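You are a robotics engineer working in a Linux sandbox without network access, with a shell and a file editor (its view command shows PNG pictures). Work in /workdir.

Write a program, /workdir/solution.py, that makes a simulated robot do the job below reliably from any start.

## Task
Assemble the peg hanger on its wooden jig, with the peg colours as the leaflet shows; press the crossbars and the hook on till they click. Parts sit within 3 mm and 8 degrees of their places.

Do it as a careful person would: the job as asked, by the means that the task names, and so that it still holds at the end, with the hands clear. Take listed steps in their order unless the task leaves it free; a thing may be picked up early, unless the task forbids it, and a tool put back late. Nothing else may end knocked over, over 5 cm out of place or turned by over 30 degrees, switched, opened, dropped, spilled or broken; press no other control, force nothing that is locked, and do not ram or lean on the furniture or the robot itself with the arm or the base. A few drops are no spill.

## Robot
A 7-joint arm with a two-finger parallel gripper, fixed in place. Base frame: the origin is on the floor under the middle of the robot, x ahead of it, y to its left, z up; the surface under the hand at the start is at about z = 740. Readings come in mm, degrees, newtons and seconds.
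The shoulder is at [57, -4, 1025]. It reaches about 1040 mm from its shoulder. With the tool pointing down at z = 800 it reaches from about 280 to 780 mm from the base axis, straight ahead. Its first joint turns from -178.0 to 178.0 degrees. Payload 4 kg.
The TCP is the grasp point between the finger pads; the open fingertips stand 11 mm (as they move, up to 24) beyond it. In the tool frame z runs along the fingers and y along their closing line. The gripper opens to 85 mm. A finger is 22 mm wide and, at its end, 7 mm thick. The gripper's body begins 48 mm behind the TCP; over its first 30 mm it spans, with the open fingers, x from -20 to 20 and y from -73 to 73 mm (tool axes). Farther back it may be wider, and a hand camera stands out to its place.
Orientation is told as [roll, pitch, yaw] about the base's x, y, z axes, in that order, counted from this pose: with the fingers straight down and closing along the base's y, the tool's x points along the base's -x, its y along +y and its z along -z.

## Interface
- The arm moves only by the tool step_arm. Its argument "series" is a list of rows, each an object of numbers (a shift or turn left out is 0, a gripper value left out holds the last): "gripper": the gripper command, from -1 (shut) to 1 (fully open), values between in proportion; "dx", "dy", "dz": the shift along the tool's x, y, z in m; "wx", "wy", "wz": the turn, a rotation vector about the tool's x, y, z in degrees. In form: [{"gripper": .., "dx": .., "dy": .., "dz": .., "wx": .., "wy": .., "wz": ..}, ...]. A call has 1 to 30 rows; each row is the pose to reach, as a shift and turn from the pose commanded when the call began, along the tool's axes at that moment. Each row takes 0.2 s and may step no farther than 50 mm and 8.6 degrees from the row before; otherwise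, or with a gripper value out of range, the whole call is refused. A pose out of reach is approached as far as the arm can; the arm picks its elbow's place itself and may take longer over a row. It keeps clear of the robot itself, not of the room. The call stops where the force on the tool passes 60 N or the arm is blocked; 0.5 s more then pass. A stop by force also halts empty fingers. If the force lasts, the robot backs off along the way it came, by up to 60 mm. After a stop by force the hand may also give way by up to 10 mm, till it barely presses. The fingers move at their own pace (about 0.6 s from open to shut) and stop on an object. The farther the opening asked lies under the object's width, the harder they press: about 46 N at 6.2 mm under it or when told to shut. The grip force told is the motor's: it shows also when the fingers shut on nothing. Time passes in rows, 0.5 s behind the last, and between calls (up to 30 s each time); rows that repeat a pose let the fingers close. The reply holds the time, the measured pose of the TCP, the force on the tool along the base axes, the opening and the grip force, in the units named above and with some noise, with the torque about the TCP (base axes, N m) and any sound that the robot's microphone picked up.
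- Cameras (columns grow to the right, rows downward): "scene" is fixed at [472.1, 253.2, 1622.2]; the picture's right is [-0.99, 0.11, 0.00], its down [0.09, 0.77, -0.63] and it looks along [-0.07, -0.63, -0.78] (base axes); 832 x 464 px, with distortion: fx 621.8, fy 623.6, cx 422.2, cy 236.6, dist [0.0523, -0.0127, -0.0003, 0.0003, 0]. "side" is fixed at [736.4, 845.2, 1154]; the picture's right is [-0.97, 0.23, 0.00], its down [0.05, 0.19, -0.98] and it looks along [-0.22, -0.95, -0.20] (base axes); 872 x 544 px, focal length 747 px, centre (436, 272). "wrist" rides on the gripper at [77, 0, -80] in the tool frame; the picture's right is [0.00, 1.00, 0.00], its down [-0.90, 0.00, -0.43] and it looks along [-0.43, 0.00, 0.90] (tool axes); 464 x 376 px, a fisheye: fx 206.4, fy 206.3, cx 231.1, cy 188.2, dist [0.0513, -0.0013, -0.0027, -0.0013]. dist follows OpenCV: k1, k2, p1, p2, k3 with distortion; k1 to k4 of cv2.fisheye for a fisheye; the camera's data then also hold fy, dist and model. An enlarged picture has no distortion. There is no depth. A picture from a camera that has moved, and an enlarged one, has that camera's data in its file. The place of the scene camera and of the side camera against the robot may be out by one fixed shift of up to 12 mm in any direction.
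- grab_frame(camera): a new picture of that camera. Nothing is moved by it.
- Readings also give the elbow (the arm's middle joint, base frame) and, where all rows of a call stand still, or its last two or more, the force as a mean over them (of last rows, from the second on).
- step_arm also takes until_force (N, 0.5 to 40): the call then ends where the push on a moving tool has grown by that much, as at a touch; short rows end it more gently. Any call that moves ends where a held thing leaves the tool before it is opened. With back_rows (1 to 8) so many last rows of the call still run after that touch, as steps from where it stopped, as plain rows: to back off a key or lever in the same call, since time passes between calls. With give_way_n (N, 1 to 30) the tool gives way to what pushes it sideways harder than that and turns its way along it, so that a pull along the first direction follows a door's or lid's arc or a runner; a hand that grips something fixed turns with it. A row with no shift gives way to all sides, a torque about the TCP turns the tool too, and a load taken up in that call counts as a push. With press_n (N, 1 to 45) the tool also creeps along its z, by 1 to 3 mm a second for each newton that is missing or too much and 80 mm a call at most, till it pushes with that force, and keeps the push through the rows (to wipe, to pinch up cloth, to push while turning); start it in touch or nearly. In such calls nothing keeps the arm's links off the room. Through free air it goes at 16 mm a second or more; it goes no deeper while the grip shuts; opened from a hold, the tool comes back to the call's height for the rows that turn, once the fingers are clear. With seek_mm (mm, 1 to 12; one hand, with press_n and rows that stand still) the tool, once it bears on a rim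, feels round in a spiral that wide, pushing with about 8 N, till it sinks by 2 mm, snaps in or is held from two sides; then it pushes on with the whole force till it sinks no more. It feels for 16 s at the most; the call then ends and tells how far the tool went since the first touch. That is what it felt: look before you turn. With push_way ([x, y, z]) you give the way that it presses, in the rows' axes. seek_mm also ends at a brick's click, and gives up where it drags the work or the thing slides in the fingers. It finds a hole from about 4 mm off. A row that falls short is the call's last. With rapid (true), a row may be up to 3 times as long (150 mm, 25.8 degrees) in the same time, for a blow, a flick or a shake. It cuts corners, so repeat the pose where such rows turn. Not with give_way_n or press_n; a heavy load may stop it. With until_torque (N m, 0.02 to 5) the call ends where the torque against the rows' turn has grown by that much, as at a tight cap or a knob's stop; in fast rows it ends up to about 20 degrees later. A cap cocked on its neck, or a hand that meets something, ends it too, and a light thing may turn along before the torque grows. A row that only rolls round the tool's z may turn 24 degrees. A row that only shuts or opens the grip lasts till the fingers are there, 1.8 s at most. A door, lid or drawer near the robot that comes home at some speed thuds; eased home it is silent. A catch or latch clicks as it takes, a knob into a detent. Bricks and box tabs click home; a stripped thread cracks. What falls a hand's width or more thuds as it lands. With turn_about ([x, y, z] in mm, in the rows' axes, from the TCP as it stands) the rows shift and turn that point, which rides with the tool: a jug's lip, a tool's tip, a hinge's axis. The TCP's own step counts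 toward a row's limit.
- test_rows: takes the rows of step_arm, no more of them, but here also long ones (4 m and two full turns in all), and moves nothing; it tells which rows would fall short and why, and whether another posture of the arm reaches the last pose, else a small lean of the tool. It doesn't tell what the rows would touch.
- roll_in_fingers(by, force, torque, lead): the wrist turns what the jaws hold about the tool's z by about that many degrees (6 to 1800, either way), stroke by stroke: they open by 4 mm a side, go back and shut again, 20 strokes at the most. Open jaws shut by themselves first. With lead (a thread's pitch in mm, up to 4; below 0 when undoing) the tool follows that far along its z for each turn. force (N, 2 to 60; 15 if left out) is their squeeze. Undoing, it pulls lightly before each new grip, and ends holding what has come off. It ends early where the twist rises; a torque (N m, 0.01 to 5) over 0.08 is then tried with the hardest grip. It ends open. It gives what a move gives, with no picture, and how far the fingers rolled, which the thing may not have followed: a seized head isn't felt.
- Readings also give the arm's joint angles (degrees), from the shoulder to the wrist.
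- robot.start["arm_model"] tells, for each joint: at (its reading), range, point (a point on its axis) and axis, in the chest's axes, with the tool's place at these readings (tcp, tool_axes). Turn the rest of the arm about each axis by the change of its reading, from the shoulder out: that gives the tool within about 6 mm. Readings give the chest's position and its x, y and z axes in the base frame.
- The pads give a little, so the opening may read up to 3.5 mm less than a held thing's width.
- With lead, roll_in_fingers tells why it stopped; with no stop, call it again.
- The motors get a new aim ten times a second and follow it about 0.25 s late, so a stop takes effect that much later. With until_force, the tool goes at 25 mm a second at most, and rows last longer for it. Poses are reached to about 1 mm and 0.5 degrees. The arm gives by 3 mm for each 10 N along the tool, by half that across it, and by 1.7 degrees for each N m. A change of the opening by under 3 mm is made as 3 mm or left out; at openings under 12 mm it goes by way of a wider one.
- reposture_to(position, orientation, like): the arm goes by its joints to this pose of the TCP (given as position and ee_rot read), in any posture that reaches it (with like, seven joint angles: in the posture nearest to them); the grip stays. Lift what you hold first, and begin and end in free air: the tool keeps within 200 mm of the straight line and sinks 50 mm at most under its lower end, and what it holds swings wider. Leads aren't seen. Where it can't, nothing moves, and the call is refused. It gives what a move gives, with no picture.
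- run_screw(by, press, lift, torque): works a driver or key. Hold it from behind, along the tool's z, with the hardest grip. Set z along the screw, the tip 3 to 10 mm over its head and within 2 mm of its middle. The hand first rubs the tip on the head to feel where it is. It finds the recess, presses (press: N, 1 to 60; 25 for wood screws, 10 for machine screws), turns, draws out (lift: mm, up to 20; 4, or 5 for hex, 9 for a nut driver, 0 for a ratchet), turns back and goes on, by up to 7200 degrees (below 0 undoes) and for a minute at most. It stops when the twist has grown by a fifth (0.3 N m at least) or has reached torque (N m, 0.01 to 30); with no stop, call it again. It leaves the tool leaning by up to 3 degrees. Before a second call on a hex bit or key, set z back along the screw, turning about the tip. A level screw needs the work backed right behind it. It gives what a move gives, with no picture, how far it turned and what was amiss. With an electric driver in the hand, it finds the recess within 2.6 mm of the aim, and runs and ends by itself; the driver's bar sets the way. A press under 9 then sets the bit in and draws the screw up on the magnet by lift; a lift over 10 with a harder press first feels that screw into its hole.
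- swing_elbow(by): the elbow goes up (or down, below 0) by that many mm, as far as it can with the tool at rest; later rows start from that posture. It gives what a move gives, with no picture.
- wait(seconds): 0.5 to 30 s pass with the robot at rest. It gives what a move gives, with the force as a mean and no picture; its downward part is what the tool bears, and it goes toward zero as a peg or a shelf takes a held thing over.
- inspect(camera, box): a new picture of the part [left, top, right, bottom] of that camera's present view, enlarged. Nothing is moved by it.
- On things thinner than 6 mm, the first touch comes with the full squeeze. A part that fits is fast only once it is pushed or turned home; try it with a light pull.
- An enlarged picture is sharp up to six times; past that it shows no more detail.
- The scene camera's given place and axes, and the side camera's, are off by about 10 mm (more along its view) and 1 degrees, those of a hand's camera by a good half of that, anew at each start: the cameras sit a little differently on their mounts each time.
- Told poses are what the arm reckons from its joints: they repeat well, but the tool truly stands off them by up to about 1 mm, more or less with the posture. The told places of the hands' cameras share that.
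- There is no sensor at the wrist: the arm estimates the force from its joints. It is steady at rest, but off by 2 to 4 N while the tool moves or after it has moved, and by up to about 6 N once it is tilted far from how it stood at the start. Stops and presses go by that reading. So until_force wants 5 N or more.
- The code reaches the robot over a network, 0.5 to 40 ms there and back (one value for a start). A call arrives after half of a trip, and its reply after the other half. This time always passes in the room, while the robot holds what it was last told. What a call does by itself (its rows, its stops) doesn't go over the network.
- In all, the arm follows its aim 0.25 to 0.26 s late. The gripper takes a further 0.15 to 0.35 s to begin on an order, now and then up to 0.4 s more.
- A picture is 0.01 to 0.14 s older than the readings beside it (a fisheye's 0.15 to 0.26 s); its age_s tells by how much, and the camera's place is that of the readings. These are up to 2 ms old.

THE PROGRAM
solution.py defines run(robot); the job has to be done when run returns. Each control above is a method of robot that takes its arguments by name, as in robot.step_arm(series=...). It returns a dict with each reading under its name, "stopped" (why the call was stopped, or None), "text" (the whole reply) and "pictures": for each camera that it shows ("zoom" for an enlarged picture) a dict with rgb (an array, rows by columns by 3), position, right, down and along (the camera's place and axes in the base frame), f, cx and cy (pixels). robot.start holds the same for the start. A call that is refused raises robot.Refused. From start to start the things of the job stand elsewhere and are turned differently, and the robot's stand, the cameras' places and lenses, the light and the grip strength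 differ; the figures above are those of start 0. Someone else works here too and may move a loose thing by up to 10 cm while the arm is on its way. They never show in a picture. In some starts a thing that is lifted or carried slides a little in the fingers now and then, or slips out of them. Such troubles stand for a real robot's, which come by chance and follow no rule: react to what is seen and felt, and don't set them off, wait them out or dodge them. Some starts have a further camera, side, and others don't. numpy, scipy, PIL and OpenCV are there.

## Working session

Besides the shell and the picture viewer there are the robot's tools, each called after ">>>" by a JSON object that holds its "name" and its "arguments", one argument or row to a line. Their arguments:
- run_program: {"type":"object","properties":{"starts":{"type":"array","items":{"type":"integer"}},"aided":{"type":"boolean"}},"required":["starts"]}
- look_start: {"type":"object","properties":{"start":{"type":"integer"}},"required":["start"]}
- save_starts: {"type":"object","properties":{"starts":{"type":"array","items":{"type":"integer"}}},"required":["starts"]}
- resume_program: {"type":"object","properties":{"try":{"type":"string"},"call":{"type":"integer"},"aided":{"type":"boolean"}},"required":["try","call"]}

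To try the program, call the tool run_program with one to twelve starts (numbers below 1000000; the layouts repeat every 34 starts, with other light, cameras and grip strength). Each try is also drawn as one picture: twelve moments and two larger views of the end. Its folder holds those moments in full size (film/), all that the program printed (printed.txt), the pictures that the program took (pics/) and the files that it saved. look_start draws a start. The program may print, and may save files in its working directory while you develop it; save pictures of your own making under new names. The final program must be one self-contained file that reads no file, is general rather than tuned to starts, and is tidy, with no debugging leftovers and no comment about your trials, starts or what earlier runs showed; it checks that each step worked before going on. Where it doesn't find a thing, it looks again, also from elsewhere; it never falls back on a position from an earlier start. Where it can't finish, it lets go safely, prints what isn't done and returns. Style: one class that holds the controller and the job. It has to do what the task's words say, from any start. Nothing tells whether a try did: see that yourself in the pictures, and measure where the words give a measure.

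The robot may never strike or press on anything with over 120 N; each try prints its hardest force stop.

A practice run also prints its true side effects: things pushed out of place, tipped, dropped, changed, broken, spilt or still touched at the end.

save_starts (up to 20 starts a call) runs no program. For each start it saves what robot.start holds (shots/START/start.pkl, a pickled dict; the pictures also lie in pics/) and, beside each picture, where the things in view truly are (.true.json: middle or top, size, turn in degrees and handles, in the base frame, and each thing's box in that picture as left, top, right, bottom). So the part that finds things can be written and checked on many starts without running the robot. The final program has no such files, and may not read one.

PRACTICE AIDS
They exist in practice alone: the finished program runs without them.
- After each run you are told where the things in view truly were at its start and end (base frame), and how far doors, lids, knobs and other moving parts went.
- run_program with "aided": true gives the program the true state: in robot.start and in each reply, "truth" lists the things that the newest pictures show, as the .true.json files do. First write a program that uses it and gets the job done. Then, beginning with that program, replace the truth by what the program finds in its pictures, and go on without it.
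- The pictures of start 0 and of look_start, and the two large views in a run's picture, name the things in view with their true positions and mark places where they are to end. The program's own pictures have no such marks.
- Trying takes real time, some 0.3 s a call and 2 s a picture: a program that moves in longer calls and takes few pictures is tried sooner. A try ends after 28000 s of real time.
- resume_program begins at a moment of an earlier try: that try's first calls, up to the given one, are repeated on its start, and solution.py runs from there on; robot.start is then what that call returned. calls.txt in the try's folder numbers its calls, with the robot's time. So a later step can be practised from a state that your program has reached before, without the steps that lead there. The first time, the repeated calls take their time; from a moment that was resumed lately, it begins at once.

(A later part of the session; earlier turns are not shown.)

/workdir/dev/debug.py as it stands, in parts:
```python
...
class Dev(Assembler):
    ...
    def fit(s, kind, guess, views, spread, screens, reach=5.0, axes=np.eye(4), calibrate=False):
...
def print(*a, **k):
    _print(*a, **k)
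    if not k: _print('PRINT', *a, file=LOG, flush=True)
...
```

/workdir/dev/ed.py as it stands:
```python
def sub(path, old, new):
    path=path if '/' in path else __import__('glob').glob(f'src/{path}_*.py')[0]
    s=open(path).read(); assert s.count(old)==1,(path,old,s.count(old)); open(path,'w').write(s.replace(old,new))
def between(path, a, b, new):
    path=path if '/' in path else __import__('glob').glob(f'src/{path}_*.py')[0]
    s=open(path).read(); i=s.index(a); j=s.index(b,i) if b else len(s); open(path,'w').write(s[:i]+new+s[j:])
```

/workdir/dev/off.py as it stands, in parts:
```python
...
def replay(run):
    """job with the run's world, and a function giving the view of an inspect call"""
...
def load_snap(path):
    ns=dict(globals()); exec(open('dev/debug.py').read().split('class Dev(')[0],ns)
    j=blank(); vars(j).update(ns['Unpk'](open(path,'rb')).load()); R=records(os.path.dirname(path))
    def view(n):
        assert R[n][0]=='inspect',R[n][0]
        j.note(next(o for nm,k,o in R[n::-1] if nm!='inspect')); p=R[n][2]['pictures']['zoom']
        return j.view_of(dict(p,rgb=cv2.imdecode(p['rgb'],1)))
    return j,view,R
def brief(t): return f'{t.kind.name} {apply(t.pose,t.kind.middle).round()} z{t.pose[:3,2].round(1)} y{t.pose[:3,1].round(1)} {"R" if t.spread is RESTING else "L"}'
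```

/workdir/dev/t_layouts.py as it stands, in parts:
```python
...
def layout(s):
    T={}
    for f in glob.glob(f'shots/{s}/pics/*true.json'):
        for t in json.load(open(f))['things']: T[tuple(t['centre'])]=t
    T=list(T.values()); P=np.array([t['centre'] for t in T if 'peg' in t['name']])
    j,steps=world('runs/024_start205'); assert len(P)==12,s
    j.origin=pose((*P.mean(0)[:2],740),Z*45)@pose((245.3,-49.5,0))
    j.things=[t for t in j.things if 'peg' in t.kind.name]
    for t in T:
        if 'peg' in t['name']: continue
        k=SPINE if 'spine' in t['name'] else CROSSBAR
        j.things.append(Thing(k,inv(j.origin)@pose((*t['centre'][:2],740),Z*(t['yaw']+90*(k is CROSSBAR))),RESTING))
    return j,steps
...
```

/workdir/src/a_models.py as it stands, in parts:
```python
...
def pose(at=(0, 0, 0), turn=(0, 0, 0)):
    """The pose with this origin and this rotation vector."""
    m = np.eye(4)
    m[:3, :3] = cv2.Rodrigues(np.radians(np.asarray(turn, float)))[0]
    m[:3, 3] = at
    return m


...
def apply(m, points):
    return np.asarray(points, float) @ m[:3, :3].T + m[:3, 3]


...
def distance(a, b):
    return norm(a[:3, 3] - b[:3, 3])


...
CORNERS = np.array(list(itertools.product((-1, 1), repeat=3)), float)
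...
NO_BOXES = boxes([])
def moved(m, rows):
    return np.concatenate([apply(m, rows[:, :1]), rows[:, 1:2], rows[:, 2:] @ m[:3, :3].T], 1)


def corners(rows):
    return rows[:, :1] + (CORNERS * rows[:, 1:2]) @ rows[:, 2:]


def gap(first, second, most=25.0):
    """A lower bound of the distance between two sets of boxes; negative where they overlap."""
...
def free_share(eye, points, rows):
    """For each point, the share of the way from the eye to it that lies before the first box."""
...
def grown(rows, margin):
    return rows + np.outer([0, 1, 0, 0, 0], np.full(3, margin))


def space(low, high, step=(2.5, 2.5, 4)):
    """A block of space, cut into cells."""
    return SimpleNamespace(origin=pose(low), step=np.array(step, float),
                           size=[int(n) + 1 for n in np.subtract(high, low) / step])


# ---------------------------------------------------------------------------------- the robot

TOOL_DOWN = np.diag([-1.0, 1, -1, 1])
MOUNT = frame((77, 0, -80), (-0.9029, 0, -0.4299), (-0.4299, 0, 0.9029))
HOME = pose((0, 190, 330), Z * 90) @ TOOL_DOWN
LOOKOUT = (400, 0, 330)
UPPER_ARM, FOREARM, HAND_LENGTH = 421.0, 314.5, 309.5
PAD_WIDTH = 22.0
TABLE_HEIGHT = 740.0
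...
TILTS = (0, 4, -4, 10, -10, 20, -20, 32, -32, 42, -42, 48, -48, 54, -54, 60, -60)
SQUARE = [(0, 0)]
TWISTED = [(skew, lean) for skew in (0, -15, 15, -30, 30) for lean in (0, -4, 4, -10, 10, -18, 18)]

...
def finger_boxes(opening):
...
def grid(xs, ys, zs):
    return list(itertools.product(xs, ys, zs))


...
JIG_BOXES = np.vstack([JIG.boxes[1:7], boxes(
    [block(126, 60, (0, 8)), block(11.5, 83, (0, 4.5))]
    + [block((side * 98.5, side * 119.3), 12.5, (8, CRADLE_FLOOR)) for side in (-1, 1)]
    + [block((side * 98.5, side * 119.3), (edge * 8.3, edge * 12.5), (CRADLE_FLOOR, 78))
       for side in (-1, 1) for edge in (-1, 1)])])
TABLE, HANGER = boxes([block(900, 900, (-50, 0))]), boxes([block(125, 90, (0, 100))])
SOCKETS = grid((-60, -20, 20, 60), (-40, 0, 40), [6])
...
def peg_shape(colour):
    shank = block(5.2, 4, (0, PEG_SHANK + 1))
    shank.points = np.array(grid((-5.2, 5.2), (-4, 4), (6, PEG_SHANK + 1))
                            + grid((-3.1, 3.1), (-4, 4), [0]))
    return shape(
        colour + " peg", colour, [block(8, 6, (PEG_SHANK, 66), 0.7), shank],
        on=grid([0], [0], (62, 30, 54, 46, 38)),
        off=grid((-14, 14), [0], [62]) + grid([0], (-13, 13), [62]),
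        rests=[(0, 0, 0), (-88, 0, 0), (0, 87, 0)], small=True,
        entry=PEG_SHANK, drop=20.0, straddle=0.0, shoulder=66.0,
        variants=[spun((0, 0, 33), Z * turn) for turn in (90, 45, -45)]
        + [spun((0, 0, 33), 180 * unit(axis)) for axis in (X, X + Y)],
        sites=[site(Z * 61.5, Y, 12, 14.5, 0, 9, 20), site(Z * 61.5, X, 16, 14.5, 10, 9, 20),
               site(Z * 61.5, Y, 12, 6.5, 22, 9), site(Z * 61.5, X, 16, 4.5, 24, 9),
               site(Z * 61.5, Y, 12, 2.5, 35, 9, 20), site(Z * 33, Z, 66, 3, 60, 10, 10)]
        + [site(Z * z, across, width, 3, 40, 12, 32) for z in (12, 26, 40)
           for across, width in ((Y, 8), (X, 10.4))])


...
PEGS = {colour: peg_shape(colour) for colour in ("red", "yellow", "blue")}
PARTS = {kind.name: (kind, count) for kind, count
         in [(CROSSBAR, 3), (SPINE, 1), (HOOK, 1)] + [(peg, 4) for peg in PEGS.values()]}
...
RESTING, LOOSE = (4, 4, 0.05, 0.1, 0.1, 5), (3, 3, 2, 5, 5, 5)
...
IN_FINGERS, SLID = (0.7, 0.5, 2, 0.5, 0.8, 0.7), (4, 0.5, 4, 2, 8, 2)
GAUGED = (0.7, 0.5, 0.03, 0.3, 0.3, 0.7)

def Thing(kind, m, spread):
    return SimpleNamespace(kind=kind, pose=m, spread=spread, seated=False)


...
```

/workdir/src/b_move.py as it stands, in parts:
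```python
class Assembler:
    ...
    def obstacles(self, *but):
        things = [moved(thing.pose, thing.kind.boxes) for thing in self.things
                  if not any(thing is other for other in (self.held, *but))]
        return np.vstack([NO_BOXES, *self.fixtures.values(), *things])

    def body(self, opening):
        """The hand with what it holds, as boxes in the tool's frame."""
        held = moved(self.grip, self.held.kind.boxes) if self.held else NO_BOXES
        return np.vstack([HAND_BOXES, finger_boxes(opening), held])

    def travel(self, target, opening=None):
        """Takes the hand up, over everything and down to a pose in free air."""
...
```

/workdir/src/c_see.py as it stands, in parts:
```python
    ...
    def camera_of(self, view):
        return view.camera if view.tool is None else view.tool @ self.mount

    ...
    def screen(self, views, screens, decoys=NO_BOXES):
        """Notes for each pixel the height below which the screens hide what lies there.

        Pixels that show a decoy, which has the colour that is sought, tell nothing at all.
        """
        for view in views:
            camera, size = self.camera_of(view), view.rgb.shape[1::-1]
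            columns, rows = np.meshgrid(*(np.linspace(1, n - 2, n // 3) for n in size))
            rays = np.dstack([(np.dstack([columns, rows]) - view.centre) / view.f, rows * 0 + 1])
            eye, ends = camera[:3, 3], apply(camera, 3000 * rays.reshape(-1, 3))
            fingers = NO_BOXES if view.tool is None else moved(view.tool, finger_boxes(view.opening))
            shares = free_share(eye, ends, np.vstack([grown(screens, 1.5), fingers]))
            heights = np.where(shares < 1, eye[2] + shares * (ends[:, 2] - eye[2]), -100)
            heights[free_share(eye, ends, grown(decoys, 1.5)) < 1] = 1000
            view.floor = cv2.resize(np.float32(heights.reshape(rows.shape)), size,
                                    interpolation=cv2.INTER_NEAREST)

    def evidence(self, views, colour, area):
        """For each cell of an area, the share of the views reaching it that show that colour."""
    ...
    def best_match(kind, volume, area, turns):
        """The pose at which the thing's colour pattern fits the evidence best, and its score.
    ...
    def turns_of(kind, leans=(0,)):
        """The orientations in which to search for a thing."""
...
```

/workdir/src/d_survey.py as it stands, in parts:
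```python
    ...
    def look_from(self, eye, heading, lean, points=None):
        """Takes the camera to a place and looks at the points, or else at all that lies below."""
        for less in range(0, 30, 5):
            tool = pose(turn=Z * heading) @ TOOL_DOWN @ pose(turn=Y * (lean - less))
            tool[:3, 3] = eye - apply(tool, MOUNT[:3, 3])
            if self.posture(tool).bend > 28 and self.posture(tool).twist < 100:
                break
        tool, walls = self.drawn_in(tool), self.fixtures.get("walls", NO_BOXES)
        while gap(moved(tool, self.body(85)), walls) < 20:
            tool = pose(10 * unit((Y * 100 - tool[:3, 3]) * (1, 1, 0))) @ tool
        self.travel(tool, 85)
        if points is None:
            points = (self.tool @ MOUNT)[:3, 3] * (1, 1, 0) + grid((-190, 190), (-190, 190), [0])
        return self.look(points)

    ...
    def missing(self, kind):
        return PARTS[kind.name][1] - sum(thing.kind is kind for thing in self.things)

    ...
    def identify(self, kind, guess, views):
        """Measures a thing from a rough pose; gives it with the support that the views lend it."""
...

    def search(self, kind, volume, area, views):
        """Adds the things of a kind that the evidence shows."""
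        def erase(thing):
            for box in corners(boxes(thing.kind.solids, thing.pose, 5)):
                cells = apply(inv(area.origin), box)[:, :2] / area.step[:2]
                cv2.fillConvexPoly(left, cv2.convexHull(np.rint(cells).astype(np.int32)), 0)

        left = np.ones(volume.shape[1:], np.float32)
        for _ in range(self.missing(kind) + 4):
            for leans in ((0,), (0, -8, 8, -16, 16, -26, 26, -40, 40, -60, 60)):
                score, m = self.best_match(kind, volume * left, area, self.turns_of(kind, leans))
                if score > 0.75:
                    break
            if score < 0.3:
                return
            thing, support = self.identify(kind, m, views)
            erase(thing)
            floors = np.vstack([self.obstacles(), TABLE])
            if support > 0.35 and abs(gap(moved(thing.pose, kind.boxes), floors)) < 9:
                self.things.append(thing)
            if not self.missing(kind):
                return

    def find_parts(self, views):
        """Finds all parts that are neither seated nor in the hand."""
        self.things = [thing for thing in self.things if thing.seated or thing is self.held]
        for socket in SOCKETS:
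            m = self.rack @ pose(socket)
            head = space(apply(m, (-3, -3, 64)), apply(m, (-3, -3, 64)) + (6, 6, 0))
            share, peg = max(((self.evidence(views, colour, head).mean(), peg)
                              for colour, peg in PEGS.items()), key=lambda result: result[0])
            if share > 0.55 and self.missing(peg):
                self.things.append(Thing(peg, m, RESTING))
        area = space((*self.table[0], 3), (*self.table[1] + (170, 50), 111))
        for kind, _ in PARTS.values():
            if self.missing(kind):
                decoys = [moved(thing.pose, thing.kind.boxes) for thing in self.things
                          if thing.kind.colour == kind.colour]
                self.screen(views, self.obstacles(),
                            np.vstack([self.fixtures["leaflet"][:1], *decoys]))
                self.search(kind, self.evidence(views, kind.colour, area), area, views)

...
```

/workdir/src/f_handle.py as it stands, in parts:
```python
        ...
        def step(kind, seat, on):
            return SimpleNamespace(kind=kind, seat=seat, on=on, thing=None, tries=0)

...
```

```bash
cd /workdir && cat dev/build.py dev/debug.py dev/resume.py dev/m_full.py dev/m_on.py dev/m_scatter.py dev/mksnap.py dev/ed.py; cat /tmp/t.py
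```

```text
import sys,glob
src=''.join(open(f).read() for f in sorted(glob.glob('src/*.py')))
mode=sys.argv[1] if len(sys.argv)>1 else 'dev'
if mode!='final':
    src+=open('dev/debug.py').read()
    src+=open(sys.argv[2]).read() if len(sys.argv)>2 else 'def MAIN(job): job.run()\n'
compile(src,'solution.py','exec'); open('solution.py','w').write(src); print(len(src.split('\n')),'lines')
import ast,builtins,re
tree=ast.parse(src); names=set(dir(builtins))
for n in ast.walk(tree):
    if isinstance(n,ast.Name) and isinstance(n.ctx,ast.Store): names.add(n.id)
    elif isinstance(n,(ast.FunctionDef,ast.ClassDef)): names.add(n.name)
    elif isinstance(n,ast.arg): names.add(n.arg)
    elif isinstance(n,ast.alias): names.add((n.asname or n.name).split('.')[0])
    elif isinstance(n,ast.ExceptHandler): names.add(n.name)
print('unknown names',{n.id for n in ast.walk(tree) if isinstance(n,ast.Name)}-names)
attrs={n.attr for n in ast.walk(tree) if isinstance(n,ast.Attribute) and isinstance(n.value,ast.Name) and n.value.id=='self'}
have={n.attr for n in ast.walk(tree) if isinstance(n,ast.Attribute) and isinstance(n.ctx,ast.Store)}|names
print('unknown attrs',attrs-have)


# ================================================================ development only
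import sys, pickle, time, os, traceback
np.set_printoptions(suppress=True, linewidth=200, precision=2, formatter={'float_kind': lambda v: f'{v:.1f}'.replace('.0', '').replace('-0 ', '0 '), 'int_kind': str})
class Rec:
    def __init__(s, r):
        s.r, s.start, s.Refused, s.f, s.n, s.np = r, r.start, r.Refused, open('rec.pkl', 'wb'), 0, 0
        if 'wrist' not in r.start.get('pictures', {}): s.start = dict(r.start, pictures=r.grab_frame(camera='wrist')['pictures'])
        s.save('start', {}, s.start)
    def save(s, name, kw, o):
        o = dict(o)
        if 'pictures' in o: o['pictures'] = {k: dict(p, rgb=cv2.imencode('.png', p['rgb'])[1]) for k, p in o['pictures'].items()}
        pickle.dump((name, kw, o), s.f); s.f.flush()
    def __getattr__(s, name):
        def call(**kw):
            o = getattr(s.r, name)(**kw); s.n += 1; s.save(name, kw, o); return o
        return call
def fmt(m): return f'{np.round(m[:3,3],1)}{np.round(turn_of(m),1)}'
def tfmt(m): return f'{np.round(m[:3,3],1)} psi {angle(Y,m[:3,1],Z):.0f} lean {slant(m[:3,2],-Z):.0f}'
NAMED = {'RESTING': RESTING, 'LOOSE': LOOSE, **{k.name: k for k in [JIG, RACK, LEAFLET] + [p[0] for p in PARTS.values()]}}
class Pk(pickle.Pickler):
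    def persistent_id(s, o): return next((n for n, v in NAMED.items() if v is o), None)
class Unpk(pickle.Unpickler):
    def persistent_load(s, n): return NAMED[n]
def restore(job, blob):
    import base64, io, zlib
    vars(job).update(Unpk(io.BytesIO(zlib.decompress(base64.b64decode(blob)))).load()); job.note(job.robot.start)
def carry_on(job, survey=False):
    """runs the rest of the job from a restored state"""
    job.find_jig = lambda: None; job.read_leaflet = lambda: None; job.steps = lambda c: job.all_steps
    def first():
        del job.survey
        if survey: job.review(job.all_steps); job.survey()
    job.survey = first; job.run()
class Dev(Assembler):
    nfit = 0; save_fits = True
    def log(s, *a): print(f'#{s.robot.n}', *a, file=LOG, flush=True)
    def step(s, poses, opening=None, **o):
        r = super().step(poses, opening, **o); t = s.text
        extra = [l for l in t.split('\n') if l.split(':')[0] not in ('clock','position','ee_rot','wrist_force','wrist_torque','opening','finger_force','joint angles','elbow','chest position','chest axes','mean force',"joints allow a turn about the tool's z of")]
        s.log(f' step{len(poses)}', ('' if opening is None else f'g{opening:.0f}') + ('uf' if o else ''), tfmt(s.tool), 'err', np.round(s.tool[:3,3]-poses[-1][:3,3],1), round(norm(turn_of(inv(s.tool)@poses[-1])),1), 'F', np.round(s.last['wrist_force']).astype(int), 'op', s.opening, (r or '')[:45], extra or '')
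        return r
    def pick(s, thing, plan):
        s.log('PICK', thing.kind.name, fmt(thing.pose), 'site', plan.site.at.round(), 'w', plan.site.width, 'side', plan.side, 'tilt', plan.tilt, plan.skew, plan.lean, 'cost', round(plan.cost), '->', fmt(getattr(plan, 'target', np.eye(4)))); super().pick(thing, plan)
    def insert(s, step, seat):
        s.log('INSERT', step.kind.name); t = super().insert(step, seat); s.log('  in at', fmt(inv(t) @ s.tool @ s.grip)); return t
    def snap(s, tag):
        state = {k: v for k, v in vars(s).items() if k not in ('robot', 'last', 'text') and not callable(v)}
        with open(f'snap{s.robot.n}.pkl', 'wb') as f: Pk(f).dump(state)
    def steps(s, colours): s.all_steps = super().steps(colours); return s.all_steps
    def do(s, step):
        step.tries -= 1; s.snap('do'); step.tries += 1; super().do(step)
    def press_home(s, *a): s.log('PRESS_HOME'); super().press_home(*a)
    def straighten(s, *a): s.log('STRAIGHTEN', np.round(s.joints)); super().straighten(*a)
    def reseat(s, *a): s.log('RESEAT'); super().reseat(*a)
    def review(s, *a): s.log('REVIEW'); s.snap('review'); super().review(*a)
    def set_down(s, *a): s.log('SET_DOWN'); super().set_down(*a)
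    def survey(s, *a):
        s.log('SURVEY'); super().survey(*a)
        if not os.path.exists('world.pkl'): pickle.dump((s.table, s.leaflet, s.rack, s.fixtures, [(t.kind.name, t.pose) for t in s.things], s.origin, s.mount, s.shoulder), open('world.pkl', 'wb'))
        for t in s.things:
            if not t.seated and ('peg' not in t.kind.name or abs(t.pose[2,2]) < 0.99): s.log('  found', t.kind.name, fmt(t.pose))
    def note(s, reply):
        s.text = reply['text']; s.last = reply; return super().note(reply)
    def fit(s, kind, guess, views, spread, screens, reach=5.0, axes=np.eye(4), calibrate=False):
        m, sup = super().fit(kind, guess, views, spread, screens, reach, axes, calibrate)
        s.nfit += 1
        if spread is SLID: return m, sup
        if len(views) == 1:
            v = views[0]
            with open('fits.pkl', 'ab') as f: pickle.dump((s.nfit, kind.name, guess, dict(vars(v), maps={}, rgb=cv2.imencode('.png', (v.rgb / s.balance).round().astype(np.uint8))[1]), s.balance, spread, screens, reach, axes, s.mount), f)
        s.log(f' fit{s.nfit} {kind.name} v{len(views)} sup {sup:.2f}', fmt(inv(axes) @ m), 'd', np.round(apply(inv(axes) @ m, kind.middle) - apply(inv(axes) @ guess, kind.middle), 1), np.round(turn_of(inv(axes) @ m @ inv(guess) @ axes), 1))
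        if s.save_fits and len(views) <= 2:
            v = views[-1]; im = v.rgb[:, :, ::-1].clip(0, 255).astype(np.uint8).copy(); p, sp, n = s.outline(kind, m, v, screens)
            if len(sp):
                o, g = s.edges(v, kind.colour, sp, n, 3)
                for (x, y), gg in zip(sp, g & (abs(o) < 1.5)): cv2.circle(im, (int(round(x)), int(round(y))), 0 if gg else 1, (0, 255, 0) if gg else (255, 0, 255), -1)
            cv2.imwrite(f'{OUT}fit{s.nfit}.jpg', im)
        return m, sup
OUT = ''
_print = print
def print(*a, **k):
    _print(*a, **k)
    if not k: _print('PRINT', *a, file=LOG, flush=True)
def run(robot):
    global LOG
    LOG = open('log.txt', 'w'); job = Dev(Rec(robot)); t = time.process_time()
    try: MAIN(job)
    except Exception: print(' < '.join(f'{f.name}:{f.lineno}' for f in traceback.extract_tb(sys.exc_info()[2])[:1:-1]), repr(sys.exc_info()[1]))
    print('calls', job.robot.n, 'cpu', round(time.process_time() - t), 'clock', job.last['clock'])
"""python dev/resume.py SNAPFILE MAIN.py : dev build with that snapshot embedded as SNAP"""
import sys,base64,zlib,subprocess
blob=base64.b64encode(zlib.compress(open(sys.argv[1],'rb').read())).decode()
open('/tmp/main.py','w').write(f'SNAP = "{blob}"\n'+open(sys.argv[2]).read())
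subprocess.run([sys.executable,'dev/build.py','dev','/tmp/main.py'])
def MAIN(job):
    global SETBACKS
    SETBACKS=6
    job.run()
def MAIN(job):
    global SETBACKS
    SETBACKS=5
    restore(job,SNAP); carry_on(job)
def MAIN(job):
    restore(job,SNAP); job.save_fits=False
    rng=np.random.default_rng(SEED)
    for n,st in enumerate(job.all_steps[4:16]):
        try:
            seat=job.fetch(st)
        except Trouble as t:
            print(n,t); bad=min((x for x in job.things if x.kind is st.kind),key=lambda x:distance(x.pose,job.tool)); job.things=[x for x in job.things if x is not bad]; job.held=None; job.free_hand(); continue
        peg=job.held; goal=pose(Y*(np.sign(seat[1,3])*POST-seat[1,3]))@raised(seat,PEG_SHANK+16)@inv(job.grip)
        up=raised(job.aim,HEIGHT-(job.aim@job.grip)[2,3]); over=raised(goal,up[2,3]-goal[2,3])
        poses=job.line(job.aim,up,42)+job.line(up,over,STRIDE)
        k=int(rng.integers(0,max(2,len(poses)-2))); rows=[]
        for i,m in enumerate(poses[:k+4]):
            l=inv(job.aim)@m; rows.append(dict(zip(("dx","dy","dz","wx","wy","wz"),map(float,[*l[:3,3]/1000,*turn_of(l)])),gripper=0.0 if i>=k else -1.0))
        job.note(job.robot.step_arm(series=rows)); job.aim=job.tool; job.held=None; job.things=[x for x in job.things if x is not peg]
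        print(peg.kind.name[0],peg.pose[:2,3].round(),'at',(poses[min(k+1,len(poses)-1)]@job.grip)[:3,3].round(),job.last.get('heard'))
    job.review(job.all_steps); V=job.overview(); job.screen(V,NO_BOXES); job.find_parts(V); job.snap('end')
    for t in job.things:
        if 'peg' in t.kind.name: print(t.kind.name[0],apply(t.pose,t.kind.middle).round(),t.pose[:3,2].round(1),end='; ')
"""builds a snapshot for a run that has none: RUN CALL NSEATED"""
exec(open('dev/off.py').read()); exec(open('dev/debug.py').read().split('class Dev(')[0])
def mksnap(run,call,nseated,edit=None):
    j,view,R=replay(run); steps=j.steps({(x,y):k for x,k in zip(BAR_PLACES,PEGS.values()) for y in PEG_PLACES})
    for st in steps[:nseated]:
        x=next(x for x in j.things if x.kind is st.kind and not x.seated); x.pose=st.seat; x.seated=True; st.thing=x
    j.note(next(o for nm,k,o in R[call::-1] if nm!='inspect')); j.aim=j.tool; j.all_steps=steps
    if edit: edit(j)
    with open('/tmp/snap.pkl','wb') as f: Pk(f).dump({k:v for k,v in vars(j).items() if k!='robot'})
def sub(path, old, new):
    path=path if '/' in path else __import__('glob').glob(f'src/{path}_*.py')[0]
    s=open(path).read(); assert s.count(old)==1,(path,old,s.count(old)); open(path,'w').write(s.replace(old,new))
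def between(path, a, b, new):
    path=path if '/' in path else __import__('glob').glob(f'src/{path}_*.py')[0]
    s=open(path).read(); i=s.index(a); j=s.index(b,i) if b else len(s); open(path,'w').write(s[:i]+new+s[j:])
exec(open('dev/off.py').read())
j,view,R=load_snap('runs/030_start213/snap116.pkl')
V=[view(n) for n in range(100,117,2)]; j.screen(V,NO_BOXES)
bm,idf=j.best_match,j.identify
def best(kind,*a): r=bm(kind,*a); print('  match',kind.name,round(r[0],2),apply(r[1],kind.middle).round() if r[1] is not None else None); return r
def ident(*a): r=idf(*a); print('  ident',brief(r[0]),round(r[1],2)); return r
j.best_match,j.identify=best,ident
t=time.time(); j.find_parts(V); print(time.time()-t)
```

```bash
cd /workdir && cat dev/off.py dev/t_drop.py; python /tmp/t.py
```

```text
import sys,pickle,glob,time,json,os
exec(compile(''.join(open(f).read() for f in sorted(glob.glob('src/*.py'))),'src','exec'))
np.set_printoptions(suppress=True,linewidth=200,precision=2)
sys.path.insert(0,'dev'); from geo import tile
def job_of(run):
    s=int(run.split('start')[1])%34
    j=Assembler(SimpleNamespace(start=pickle.load(open(f'shots/{s}/start.pkl','rb'))))
    j.origin,j.mount,j.shoulder,V,j.tool=pickle.load(open(f'{run}/survey.pkl','rb'))
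    for v in V: v.rgb=v.rgb.astype(np.float32)
    j.fixtures['jig']=JIG_BOXES
    return j,V
def overlay(j,kind,m,v,screens=NO_BOXES,im=None):
    if im is None: im=v.rgb[:,:,::-1].clip(0,255).astype(np.uint8).copy()
    p,s,n=j.outline(kind,m,v,screens)
    if len(s):
        o,g=j.edges(v,kind.colour,s,n,3)
        for (x,y),gg in zip(s,g&(abs(o)<1.5)): cv2.circle(im,(int(round(x)),int(round(y))),0 if gg else 1,(0,255,0) if gg else (255,0,255),-1)
    return im
def records(run):
    out=[]
    with open(f'{run}/rec.pkl','rb') as f:
        while True:
            try: out.append(pickle.load(f))
            except EOFError: return out
def toolpose(t):
    m=pose(t['position']); m[:3,:3]=Rotation.from_euler('xyz',t['ee_rot'],degrees=True).as_matrix(); return m@TOOL_DOWN
def fits_of(run):
    out={}
    with open(glob.glob(f'runs/{run}*')[0]+'/fits.pkl','rb') as f:
        while True:
            try: n,name,guess,v,bal,spread,screens,reach,axes,mount=pickle.load(f)
            except EOFError: return out
            v=SimpleNamespace(**v); v.rgb=cv2.imdecode(v.rgb,1)*bal
            out[n]=SimpleNamespace(name=name,guess=guess,view=v,spread=spread,screens=screens,reach=reach,axes=axes,mount=mount)
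def blank():
    return Assembler(SimpleNamespace(start=pickle.load(open('shots/0/start.pkl','rb'))))
def replay(run):
    """job with the run's world, and a function giving the view of an inspect call"""
    d=glob.glob(f'runs/{run}*')[0]; W=pickle.load(open(d+'/world.pkl','rb')); j=blank(); j.origin,j.mount,j.shoulder=W[5:]
    j.table,j.leaflet,j.rack,j.fixtures,T=W[:5]; j.things=[Thing(PARTS[n][0],m,RESTING) for n,m in T]; R=records(d)
    first=next(o for n,k,o in R if n=='inspect'); j.balance=white_balance(cv2.imdecode(first['pictures']['zoom']['rgb'],1).astype(np.float32))
    def view(n):
        assert R[n][0]=='inspect',R[n][0]
        j.note(next(o for nm,k,o in R[n::-1] if nm!='inspect')); p=R[n][2]['pictures']['zoom']
        return j.view_of(dict(p,rgb=cv2.imdecode(p['rgb'],1)))
    return j,view,R
def load_snap(path):
    ns=dict(globals()); exec(open('dev/debug.py').read().split('class Dev(')[0],ns)
    j=blank(); vars(j).update(ns['Unpk'](open(path,'rb')).load()); R=records(os.path.dirname(path))
    def view(n):
        assert R[n][0]=='inspect',R[n][0]
        j.note(next(o for nm,k,o in R[n::-1] if nm!='inspect')); p=R[n][2]['pictures']['zoom']
        return j.view_of(dict(p,rgb=cv2.imdecode(p['rgb'],1)))
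    return j,view,R
def brief(t): return f'{t.kind.name} {apply(t.pose,t.kind.middle).round()} z{t.pose[:3,2].round(1)} y{t.pose[:3,1].round(1)} {"R" if t.spread is RESTING else "L"}'
exec(open('dev/off.py').read())
def desc(p): return 'NONE' if not p else f"at{p.site.at.round()} w{p.site.width} d{p.site.depth} s{p.side} t{p.tilt} k{p.skew} l{p.lean} c{p.cost:.0f} -> {p.target[:3,3].round()} z{p.target[:3,2].round(1)}"
def world(r):
    W=pickle.load(open(f'{r}/world.pkl','rb'))
    if len(W)==5: j,V=job_of(r)
    else: j=blank(); j.origin,j.mount,j.shoulder=W[5:]
    j.table,j.leaflet,j.rack,j.fixtures,T=W[:5]
    j.things=[Thing(PARTS[n][0],m,RESTING) for n,m in T]
    return j,j.steps({(x,y):k for x,k in zip(BAR_PLACES,PEGS.values()) for y in PEG_PLACES})
def chain(j,x,seats,verbose=True):
    out=[]
    for _ in range(4):
        ps=j.direct(x,x.pose,seats)
        if ps: out.append('direct '+desc(ps[0])); return True,out
        for tw in (SQUARE,TWISTED):
            g=j.grips(x,x.pose,tw); p=j.detour(x,g,seats,x.kind.rests)
            if p: break
        out.append(f'detour({len(g)}) '+desc(p))
        if not p: return False,out
        x.pose=p.target
    return False,out
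def seat_upto(j,steps,n):
    for st in steps[:n]:
        x=next(x for x in j.things if x.kind is st.kind and not x.seated); x.pose=st.seat; x.seated=True
if __name__=='__main__':
    j,steps=world('runs/012_start27'); h=next(x for x in j.things if x.kind is HOOK); print(h.pose.round(2), j.leaflet[:3,3])
    t=time.time(); print(*chain(j,h,j.seats(steps[-1]))[1],round(time.time()-t),sep='\n')
    j,steps=world('runs/012_start0'); seat_upto(j,steps,9); st=steps[9]
    x=next(x for x in j.things if x.kind is st.kind and not x.seated)
    for m in (pose((-163,33.3,4),(-86.3,20.4,-21.1)),pose((-162.7,32.5,5),(-48.2,77,50.8))):
        x.pose=m; t=time.time(); print(*chain(j,x,j.seats(st))[1],round(time.time()-t),sep='\n')
  match hook 0.99 [-379 -11 9]
  ident hook [-381 -12 6] z[0.6 -0.8 -0.1] y[-0.1 0.1 -1] R 0.93
  match red peg 0.95 [-175 -26 14]
  ident red peg [-170 -28 11] z[-1 -0.3 0] y[-0 -0 -1] R 0.68
  match red peg 0.88 [-22 -72 14]
  ident red peg [-17 -75 12] z[-0.6 0.8 0.2] y[-0 0.2 -1] L 0.49
  match red peg 0.88 [-17 90 14]
  ident red peg [-17 87 12] z[0.9 -0.4 0] y[-0.3 -0.7 -0.7] L 0.23
  match red peg 0.79 [225 24 6]
  ident red peg [232 25 5] z[-0.9 0.5 0] y[-0 0 -1] R 0.72
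  match red peg 0.64 [6 -64 34]
  match red peg 0.84 [18 -78 43]
  ident red peg [16 -75 43] z[-0.3 -0.5 -0.8] y[0.9 0.2 -0.4] L 0.16
  match red peg 0.52 [-42 80 82]
  match red peg 0.73 [29 63 35]
  ident red peg [27 62 35] z[0.2 0.4 -0.9] y[-0.8 -0.4 -0.4] L 0.26
  match red peg 0.52 [58 78 82]
  match red peg 0.54 [-19 -102 37]
  ident red peg [-19 -102 37] z[-0.5 0.1 0.9] y[-0.9 0.2 -0.5] L 0.0
  match red peg 0.52 [58 78 82]
  match red peg 0.52 [58 78 82]
  ident red peg [55 77 82] z[0.1 0 1] y[-0.7 0.7 0.1] L 0.14
  match yellow peg 0.99 [-47 69 14]
  ident yellow peg [-47 71 14] z[-0.4 -0.9 -0] y[0.7 -0.2 -0.7] L 0.24
  match yellow peg 0.96 [-103 25 14]
  ident yellow peg [-101 25 13] z[0.6 -0.8 0] y[-0 0 1] R 0.8
  match yellow peg 0.88 [-270 33 54]
  ident yellow peg [-268 34 52] z[0.1 0 1] y[-0.1 1 -0] L 0.23
  match yellow peg 0.95 [-267 20 34]
  ident yellow peg [-266 19 35] z[0 0.1 1] y[-0.5 0.9 -0.1] L 0.26
  match yellow peg 0.83 [-116 90 14]
  ident yellow peg [-110 89 8] z[-1 -0.2 -0] y[0 0 -1] L 0.85
  match yellow peg 0.49 [-62 76 78]
  match yellow peg 0.74 [-50 23 36]
  ident yellow peg [-47 24 36] z[-0.4 0.4 -0.8] y[0.7 -0.5 -0.5] L 0.14
  match yellow peg 0.49 [-62 76 78]
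  match yellow peg 0.51 [-117 25 37]
  ident yellow peg [-116 29 38] z[-0.1 -0.4 0.9] y[0.5 -0.8 -0.3] L 0.15
  match yellow peg 0.49 [-62 76 78]
  match yellow peg 0.49 [-62 76 78]
  ident yellow peg [-62 76 78] z[0 0 1] y[0 1 0] L 0.0
  match blue peg 1.0 [-182 38 34]
  ident blue peg [-183 38 35] z[-0 -0 -1] y[0.6 -0.8 -0] L 0.2
  match blue peg 1.0 [-157 46 38]
  ident blue peg [-160 48 33] z[0 -0 1] y[-0 1 0] R 0.69
21.031655073165894
```

```bash
cd /workdir && cat dev/geo.py | head -40; cat > /tmp/t2.py <<'E'
exec(open('dev/off.py').read())
j,view,R=load_snap('runs/030_start213/snap116.pkl')
V=[view(n) for n in range(100,117,2)]
for v in V: print(v.rgb.shape, round(v.f), j.camera_of(v)[:3,3].round())
ims=[V[k].rgb[:,:,::-1].clip(0,255).astype(np.uint8) for k in (5,8)]
cv2.imwrite('v/a.png',np.hstack(ims))
E
python /tmp/t2.py; ls runs/030_start213 | head -30; grep -v "^#" runs/030_start213/printed.txt | head -40
```

```text
import numpy as np, cv2, pickle, glob, itertools
from scipy.spatial.transform import Rotation as Rot
from scipy.optimize import least_squares
from scipy.ndimage import map_coordinates, gaussian_filter1d
R0=np.diag([-1.,1,-1])
def rpy2R(r): return Rot.from_euler('xyz',r,degrees=True).as_matrix()@R0
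def T(R=np.eye(3),p=(0,0,0)):
    M=np.eye(4);M[:3,:3]=R;M[:3,3]=p;return M
def tw(x): return T(Rot.from_rotvec(x[3:6],degrees=True).as_matrix(),x[:3])
def flat(x,y,z,yaw): return tw([x,y,z,0,0,yaw])
def ap(M,P): return np.asarray(P,float)@M[:3,:3].T+M[:3,3]
inv=np.linalg.inv
def camT(c):
    R=Rot.from_matrix(np.stack([c['right'],c['down'],c['along']],1)).as_matrix(); return T(R,c['position'])
def load(run,n):
    run=sorted(glob.glob(f'runs/{run}*'))[0]
    o=pickle.load(open(f'{run}/{n}.pkl','rb')); c=list(o['pictures'].values())[-1]; c['T']=camT(c); c['tool']=o.get('tool'); c['o']=o; return c
def proj(c,Tc,P):
    q=ap(inv(Tc),P); return q[...,:2]/q[...,2:]*c['f']+[c['cx'],c['cy']]
def ray(c,Tc,u):
    u=np.asarray(u,float); d=np.concatenate([(u-[c['cx'],c['cy']])/c['f'],np.ones(u.shape[:-1]+(1,))],-1)@Tc[:3,:3].T; return d/np.linalg.norm(d,axis=-1,keepdims=True)
def atz(c,Tc,u,z):
    d=ray(c,Tc,u); return Tc[:3,3]+d*((z-Tc[2,3])/d[...,2:])
def hits(o,P,box,tmax=1.):
    d=P-o; d=np.where(abs(d)<1e-9,1e-9,d)
    a=(box[0]-o)/d;b=(box[1]-o)/d
    t0=np.minimum(a,b).max(-1);t1=np.maximum(a,b).min(-1)
    return (t0<t1)&(t0<tmax)&(t1>0)
def edges(boxes,eye,step=3,sil=True,margin=1.2):
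    """points, directions, outward, box index"""
    out=[]
    for k,B in enumerate(boxes):
        B=np.array(B,float)
        for ax in range(3):
            i,j=(ax+1)%3,(ax+2)%3
            for si,sj in itertools.product((0,1),(0,1)):
                fi=(eye[i]-B[si,i])*(2*si-1)>0; fj=(eye[j]-B[sj,j])*(2*sj-1)>0
                if not(fi or fj) or (sil and fi==fj): continue
                L=B[1,ax]-B[0,ax]; n=max(2,int((L-2*margin)/step))
                if L<2*margin+.5: continue
(464, 464, 3) 369 [336 62 332]
(464, 464, 3) 367 [385 -128 331]
(464, 464, 3) 367 [206 -68 332]
(464, 464, 3) 367 [135 72 332]
(464, 464, 3) 367 [-35 -68 331]
(464, 464, 3) 367 [-104 72 332]
(464, 464, 3) 367 [-194 -118 332]
(464, 464, 3) 367 [-304 -138 332]
(464, 464, 3) 367 [-294 62 331]
calls.txt
film
film.png
fits.pkl
log.txt
pics
printed.txt
rec.pkl
snap116.pkl
snap92.pkl
solution.py
r [-265 49] at [-114 5 114] thud
r [-225 50] at [-75 -0 114] thud
r [-185 90] at [1 61 114] thud
r [-305 9] at [37 46 114] thud
y [-265 10] at [-265 10 114] None
y [-225 90] at [-193 70 114] thud
y [-185 10] at [-37 42 114] None
y [-305 89] at [-38 55 114] thud, thud
b [-305 49] at [-267 33 114] None
b [-265 89] at [-234 66 114] None
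b [-225 10] at [-112 40 114] thud
b [-185 50] at [-148 50 114] thud
b [-305 49 39] [0 -0 1]; b [-265 89 39] [0 -0 1]; b [-185 50 39] [0 -0 1]; r [-170 -28 11] [-1 -0.3 0]; r [-17 -75 12] [-0.6 0.8 0.2]; r [232 25 5] [-0.9 0.5 0]; y [-101 25 13] [0.6 -0.8 0]; y [-110 89 8] [-1 -0.2 -0]; b [-160 48 33] [0 -0 1]; calls 116 cpu 34 clock 491.3
```

View /workdir/v/a.png

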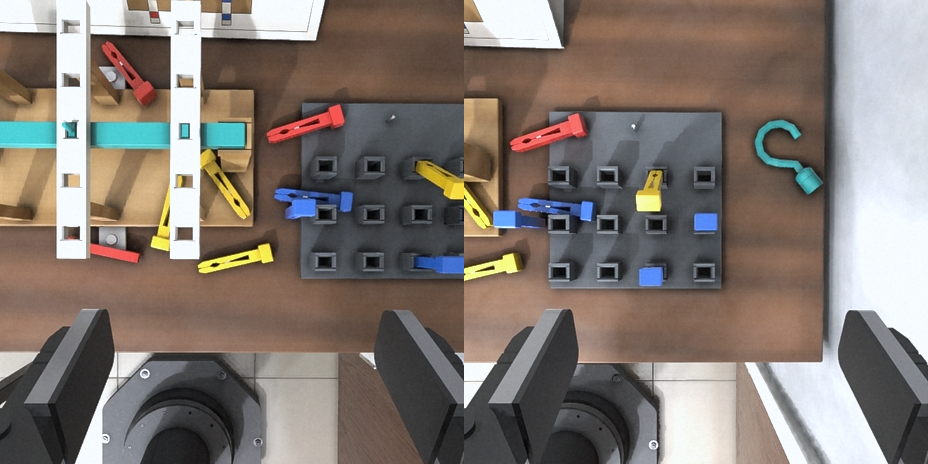

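```bash
cd /workdir && cat > /tmp/t3.py <<'E'
exec(open('dev/off.py').read())
# head-evidence and fit support for in-socket candidates, scatter scene and ordinary first surveys
def socket_stats(j,V):
    out=[]
    for socket in SOCKETS:
        m=j.rack@pose(socket); head=space(apply(m,(-3,-3,64)),apply(m,(-3,-3,64))+(6,6,0))
        share,peg=max(((j.evidence(V,c,head).mean(),p) for c,p in PEGS.items()),key=lambda r:r[0])
        if share>0.3:
            f,s=j.fit(peg,m,V,RESTING,np.vstack([j.fixtures['rack'],JIG_BOXES]),3); out.append(f'{share:.2f}/{s:.2f}/{distance(f,m):.1f}')
    print(*out)
j,view,R=load_snap('runs/030_start213/snap116.pkl')
V=[view(n) for n in range(100,117,2)]; j.screen(V,NO_BOXES); socket_stats(j,V)
for r in ('024_start205','024_start207','024_start209','024_start210','024_start211'):
    j,view,R=replay(r); ns=[n for n,x in enumerate(R) if x[0]=='inspect'][7:16]; V=[view(n) for n in ns]; j.screen(V,j.fixtures['leaflet']); socket_stats(j,V)
E
python /tmp/t3.py
```

```text
0.62/0.92/0.7 0.41/0.12/4.0 1.00/0.88/0.5 0.33/0.00/0.0 0.77/0.00/0.0
1.00/0.94/0.1 0.62/0.92/0.1 0.62/0.90/0.2 1.00/0.95/0.2 1.00/0.91/0.2 1.00/0.87/0.2 1.00/0.89/0.2 1.00/0.91/0.1 1.00/0.73/0.1 1.00/0.95/0.1 1.00/0.76/0.1 1.00/0.87/0.2
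1.00/0.85/0.1 0.62/0.92/0.2 0.62/0.88/0.3 1.00/0.91/0.3 1.00/0.92/0.1 1.00/0.66/0.2 1.00/0.79/0.2 1.00/0.89/0.1 1.00/0.80/0.1 1.00/0.89/0.2 1.00/0.83/0.1 1.00/0.81/0.0
1.00/0.92/0.1 0.62/0.92/0.1 0.62/0.90/0.3 1.00/0.91/0.2 1.00/0.89/0.2 1.00/0.66/0.3 1.00/0.89/0.3 1.00/0.87/0.2 1.00/0.81/0.0 1.00/0.89/0.3 1.00/0.77/0.0 1.00/0.87/0.3
1.00/0.94/0.2 0.62/0.90/0.2 0.62/0.90/0.1 1.00/0.83/0.5 1.00/0.83/0.5 1.00/0.76/0.3 1.00/0.79/0.4 1.00/0.85/0.3 1.00/0.76/0.2 1.00/0.81/0.3 1.00/0.85/0.4 1.00/0.85/0.4
1.00/0.92/0.1 0.62/0.85/0.0 0.62/0.90/0.1 1.00/0.89/0.2 1.00/0.85/0.1 1.00/0.86/0.2 1.00/0.88/0.1 1.00/0.90/0.1 1.00/0.82/0.2 1.00/0.87/0.2 1.00/0.85/0.4 1.00/0.89/0.1
```

```bash
cd /workdir && cat > /tmp/e.py <<'E'
exec(open('dev/ed.py').read())
between('d','        for socket in SOCKETS:\n','        area = space((*self.table[0], 3)','''        for socket in SOCKETS:
            m = self.rack @ pose(socket)
            support, peg = max(((self.fit(peg, m, views, STANDING, self.obstacles(), 2)[1], peg)
                                for peg in PEGS.values()), key=lambda result: result[0])
            if support > 0.4 and self.missing(peg):
                self.things.append(Thing(peg, m, RESTING))
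''')
sub('a','GAUGED = (0.7, 0.5, 0.03, 0.3, 0.3, 0.7)','GAUGED, STANDING = (0.7, 0.5, 0.03, 0.3, 0.3, 0.7), (1, 1, 0.05, 1, 1, 3)')
sub('a','''        on=grid([0], [0], (62, 30, 54, 46, 38)),
        off=grid((-14, 14), [0], [62]) + grid([0], (-13, 13), [62]),''','''        on=grid([0], [0], (62, 30, 54, 46, 20, 10, 38)),
        off=grid((-14, 14), [0], [62]) + grid([0], (-13, 13), [62]) + [Z * 73, Z * -6],''')
sub('d','(0, -8, 8, -16, 16, -26, 26, -40, 40, -60, 60)','(0, -8, 8, -16, 16, -26, 26, -40, 40, -58, 58, -74, 74)')
E
python /tmp/e.py; sed -i 's/^V=\[view(n) for n in range(100,117,2)\]/V=[view(n) for n in range(int(sys.argv[1]),117,2)]/' /tmp/t.py; python /tmp/t.py 100; python /tmp/t.py 94
```

```text
  match hook 0.99 [-379 -11 9]
  ident hook [-381 -12 6] z[0.6 -0.8 -0.1] y[-0.1 0.1 -1] R 0.93
  match red peg 0.96 [-173 -27 14]
  ident red peg [-170 -28 11] z[-1 -0.3 0] y[-0 -0 -1] R 0.69
  match red peg 0.92 [-17 -71 13]
  ident red peg [-16 -74 11] z[-0.6 0.8 0.2] y[0.1 -0.2 1] L 0.79
  match red peg 0.86 [229 31 6]
  ident red peg [232 25 5] z[-0.9 0.5 0] y[-0 0 -1] R 0.73
  match red peg 0.82 [5 83 6]
  ident red peg [7 81 7] z[1 -0.2 0.1] y[0.2 1 0] R 0.74
  match yellow peg 0.95 [-50 51 14]
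  ident yellow peg [-53 47 13] z[0.2 1 0] y[-0 -0 1] R 0.9
  match yellow peg 0.86 [-107 30 34]
  ident yellow peg [-105 29 33] z[-0 0 -1] y[0.2 -1 -0] L 0.25
  match yellow peg 0.84 [-117 93 5]
  ident yellow peg [-110 89 5] z[-1 -0.2 0] y[0 0 1] R 0.88
  match yellow peg 0.8 [-94 18 78]
  ident yellow peg [-93 18 77] z[0 -0.1 -1] y[0 -1 0.1] L 0.3
  match yellow peg 0.75 [-262 23 42]
  ident yellow peg [-264 18 40] z[-0 0.2 1] y[0.9 -0.5 0.1] L 0.25
  match yellow peg 0.64 [-260 40 70]
  match yellow peg 0.86 [-114 48 79]
  ident yellow peg [-110 44 78] z[-0.2 0.2 -1] y[-0.7 0.7 0.2] L 0.24
  match yellow peg 0.64 [-260 40 70]
  match yellow peg 0.64 [-260 40 70]
  ident yellow peg [-263 35 71] z[0 -0.1 -1] y[0.9 0.5 -0] L 0.19
  match yellow peg 0.35 [-164 52 90]
  match yellow peg 0.45 [-65 70 123]
  ident yellow peg [-65 67 122] z[-0.1 -0.2 1] y[1 -0.3 0] L 0.25
  match blue peg 0.96 [-181 38 14]
  ident blue peg [-177 34 11] z[-1 0.1 0] y[-0 0 -1] R 0.7
  match blue peg 0.89 [-154 46 38]
  ident blue peg [-159 47 38] z[0 -0 1] y[0.3 1 0] L 0.53
16.639503479003906
  match hook 0.99 [-379 -11 9]
  ident hook [-381 -12 6] z[0.6 -0.8 -0.1] y[-0.1 0.1 -1] R 0.93
  match red peg 0.96 [-174 -30 14]
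  ident red peg [-170 -28 11] z[-1 -0.3 0] y[-0 -0 -1] R 0.82
  match red peg 0.9 [-13 -75 17]
  ident red peg [-16 -74 10] z[-0.6 0.8 0.2] y[-0.1 0.2 -1] L 0.84
  match red peg 0.86 [8 83 6]
  ident red peg [7 82 7] z[1 -0.2 0.1] y[0.2 1 0] R 0.79
  match red peg 0.85 [229 31 6]
  ident red peg [232 25 5] z[-0.9 0.5 0] y[-0 0 -1] R 0.71
  match yellow peg 1.0 [-55 48 14]
  ident yellow peg [-53 48 13] z[0.2 1 0] y[-0 -0 1] R 0.88
  match yellow peg 0.96 [-100 29 14]
  ident yellow peg [-101 25 13] z[0.6 -0.8 0] y[-0 0 1] R 0.89
  match yellow peg 0.92 [-108 88 10]
  ident yellow peg [-110 90 9] z[-1 -0.2 -0.1] y[-0 -0.1 1] L 0.84
  match yellow peg 0.75 [-262 23 42]
  ident yellow peg [-264 18 40] z[-0 0.2 1] y[0.9 -0.5 0.1] L 0.25
  match yellow peg 0.64 [-260 40 70]
  match yellow peg 0.76 [-67 80 63]
  ident yellow peg [-69 83 63] z[-0.2 0.2 -1] y[0.2 -1 -0.2] L 0.21
  match yellow peg 0.64 [-260 40 70]
  match yellow peg 0.64 [-260 40 70]
  ident yellow peg [-263 35 71] z[0 -0.1 -1] y[0.9 0.5 -0] L 0.19
  match yellow peg 0.52 [-72 10 34]
  match yellow peg 0.56 [-74 12 39]
  ident yellow peg [-74 12 39] z[0.2 -0 1] y[1 -0.2 -0.2] L 0.0
  match yellow peg 0.44 [-104 78 42]
  match yellow peg 0.44 [-104 78 42]
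  ident yellow peg [-105 79 43] z[0 -0.1 1] y[-0.6 0.8 0.1] L 0.16
  match blue peg 0.95 [-181 38 14]
  ident blue peg [-178 35 11] z[-1 0.1 0] y[-0 0 -1] R 0.8
  match blue peg 0.87 [-154 50 38]
  ident blue peg [-160 48 33] z[0 -0 1] y[-0 1 0] R 0.72
22.093331336975098
```

```bash
cd /workdir && cat > /tmp/e.py <<'E'
exec(open('dev/ed.py').read())
between('d','    def search(self, kind','    def find_parts','''    def close_ups(self, point):
        """Enlarged pictures of a place from three sides."""
        eyes = point * (1, 1, 0) + [(-90, -30, 310), (90, -30, 310), (0, 130, 290)]
        eyes[:, 1] = np.clip(eyes[:, 1], -130, 220)
        return [self.look_from(eye, 90, 25, point + CORNERS * 60) for eye in eyes]

    def search(self, kind, views):
        """Adds the missing things of a kind; where the views leave doubt, it looks closer."""
        area = space((*self.table[0], 3), (*self.table[1] + (170, 50), 111))
        doubted, ruled_out = [], NO_BOXES
        for _ in range(self.missing(kind) + 6):
            if not self.missing(kind):
                return
            decoys = [moved(thing.pose, thing.kind.boxes) for thing in self.things
                      if thing.kind.colour == kind.colour and thing is not self.held]
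            self.screen(views, self.obstacles(), np.vstack([self.fixtures["leaflet"][:1], *decoys]))
            volume = self.evidence(views, kind.colour, area)
            volume *= plan_view(ruled_out, area) == 0
            for leans in ((0,), LEANS):
                score, m = self.best_match(kind, volume, area, self.turns_of(kind, leans))
                if score > 0.75:
                    break
            if score < 0.3:
                return
            thing, support = self.identify(kind, m, views)
            own, point = moved(thing.pose, kind.boxes), apply(m, kind.middle)
            if support > 0.4 and abs(gap(own, np.vstack([self.obstacles(), TABLE]))) < 9:
                self.things.append(thing)
            elif score > 0.6 and len(doubted) < 3 and all(norm(point - p) > 50 for p in doubted):
                doubted.append(point)
                views = views + self.close_ups(point)
            else:
                ruled_out = np.vstack([ruled_out, grown(own, 5)])

''')
between('d','        area = space((*self.table[0], 3), (*self.table[1] + (170, 50), 111))\n        for kind, _ in PARTS','    def survey','''        for kind, _ in PARTS.values():
            self.search(kind, views)

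''')
sub('a','SQUARE = [(0, 0)]\n','LEANS = (0, -8, 8, -16, 16, -26, 26, -40, 40, -58, 58, -74, 74)\nSQUARE = [(0, 0)]\n')
sub('a','''                           size=[int(n) + 1 for n in np.subtract(high, low) / step])
''','''                           size=[int(n) + 1 for n in np.subtract(high, low) / step])


def plan_view(rows, area):
    """A map of the area, 1 where the boxes cover it and 0 elsewhere."""
    covered = np.zeros(area.size[1::-1], np.uint8)
    for box in corners(rows):
        cells = np.rint(apply(inv(area.origin), box)[:, :2] / area.step[:2]).astype(np.int32)
        cv2.fillConvexPoly(covered, cv2.convexHull(cells), 1)
    return covered
''')
sub('d','        self.travel(tool, 85)\n','        self.travel(tool, None if self.held else 85)\n')
sub('c','''            fingers = NO_BOXES if view.tool is None else moved(view.tool, finger_boxes(view.opening))
            shares = free_share(eye, ends, np.vstack([grown(screens, 1.5), fingers]))
''','''            hand = NO_BOXES if view.tool is None else moved(view.tool, self.body(view.opening))
            shares = free_share(eye, ends, grown(np.vstack([screens, hand]), 1.5))
''')
E
python /tmp/e.py; cat > /tmp/t.py <<'E'
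exec(open('dev/off.py').read())
j,view,R=load_snap('runs/030_start213/snap116.pkl')
V=[view(n) for n in range(int(sys.argv[1]),117,2)]; j.screen(V,NO_BOXES)
bm,idf=j.best_match,j.identify
def ident(*a): r=idf(*a); print('  ident',brief(r[0]),round(r[1],2)); return r
j.identify=ident; j.close_ups=lambda p: print('CLOSE',p.round()) or []
t=time.time(); j.find_parts(V); print(time.time()-t)
E
python /tmp/t.py 100
```

```text
  ident hook [-381 -12 6] z[0.6 -0.8 -0.1] y[-0.1 0.1 -1] R 0.93
  ident red peg [-170 -28 11] z[-1 -0.3 0] y[-0 -0 -1] R 0.69
  ident red peg [-16 -74 11] z[-0.6 0.8 0.2] y[0.1 -0.2 1] L 0.79
  ident red peg [232 25 5] z[-0.9 0.5 0] y[-0 0 -1] R 0.73
  ident red peg [7 81 7] z[1 -0.2 0.1] y[0.2 1 0] R 0.74
  ident yellow peg [-53 47 13] z[0.2 1 0] y[-0 -0 1] R 0.9
  ident yellow peg [-105 29 33] z[-0 0 -1] y[0.2 -1 -0] L 0.25
CLOSE [-107 30 34]
  ident yellow peg [-105 29 33] z[-0 0 -1] y[0.2 -1 -0] L 0.25
  ident yellow peg [-110 89 5] z[-1 -0.2 0] y[0 0 1] R 0.88
  ident yellow peg [-93 18 77] z[0 -0.1 -1] y[0 -1 0.1] L 0.3
  ident yellow peg [-264 18 40] z[-0 0.2 1] y[0.9 -0.5 0.1] L 0.25
CLOSE [-262 23 42]
  ident yellow peg [-264 18 40] z[-0 0.2 1] y[0.9 -0.5 0.1] L 0.25
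  ident yellow peg [-263 35 71] z[0 -0.1 -1] y[0.9 0.5 -0] L 0.19
  ident yellow peg [-126 45 32] z[0.5 -0.1 -0.9] y[0.6 0.7 0.3] L 0.23
  ident yellow peg [-110 89 11] z[-1 -0.2 -0.1] y[-0.1 -0 1] L 0.79
  ident blue peg [-177 34 11] z[-1 0.1 0] y[-0 0 -1] R 0.7
  ident blue peg [-160 48 33] z[0 -0 1] y[0 -1 -0] R 0.73
25.975629329681396
```

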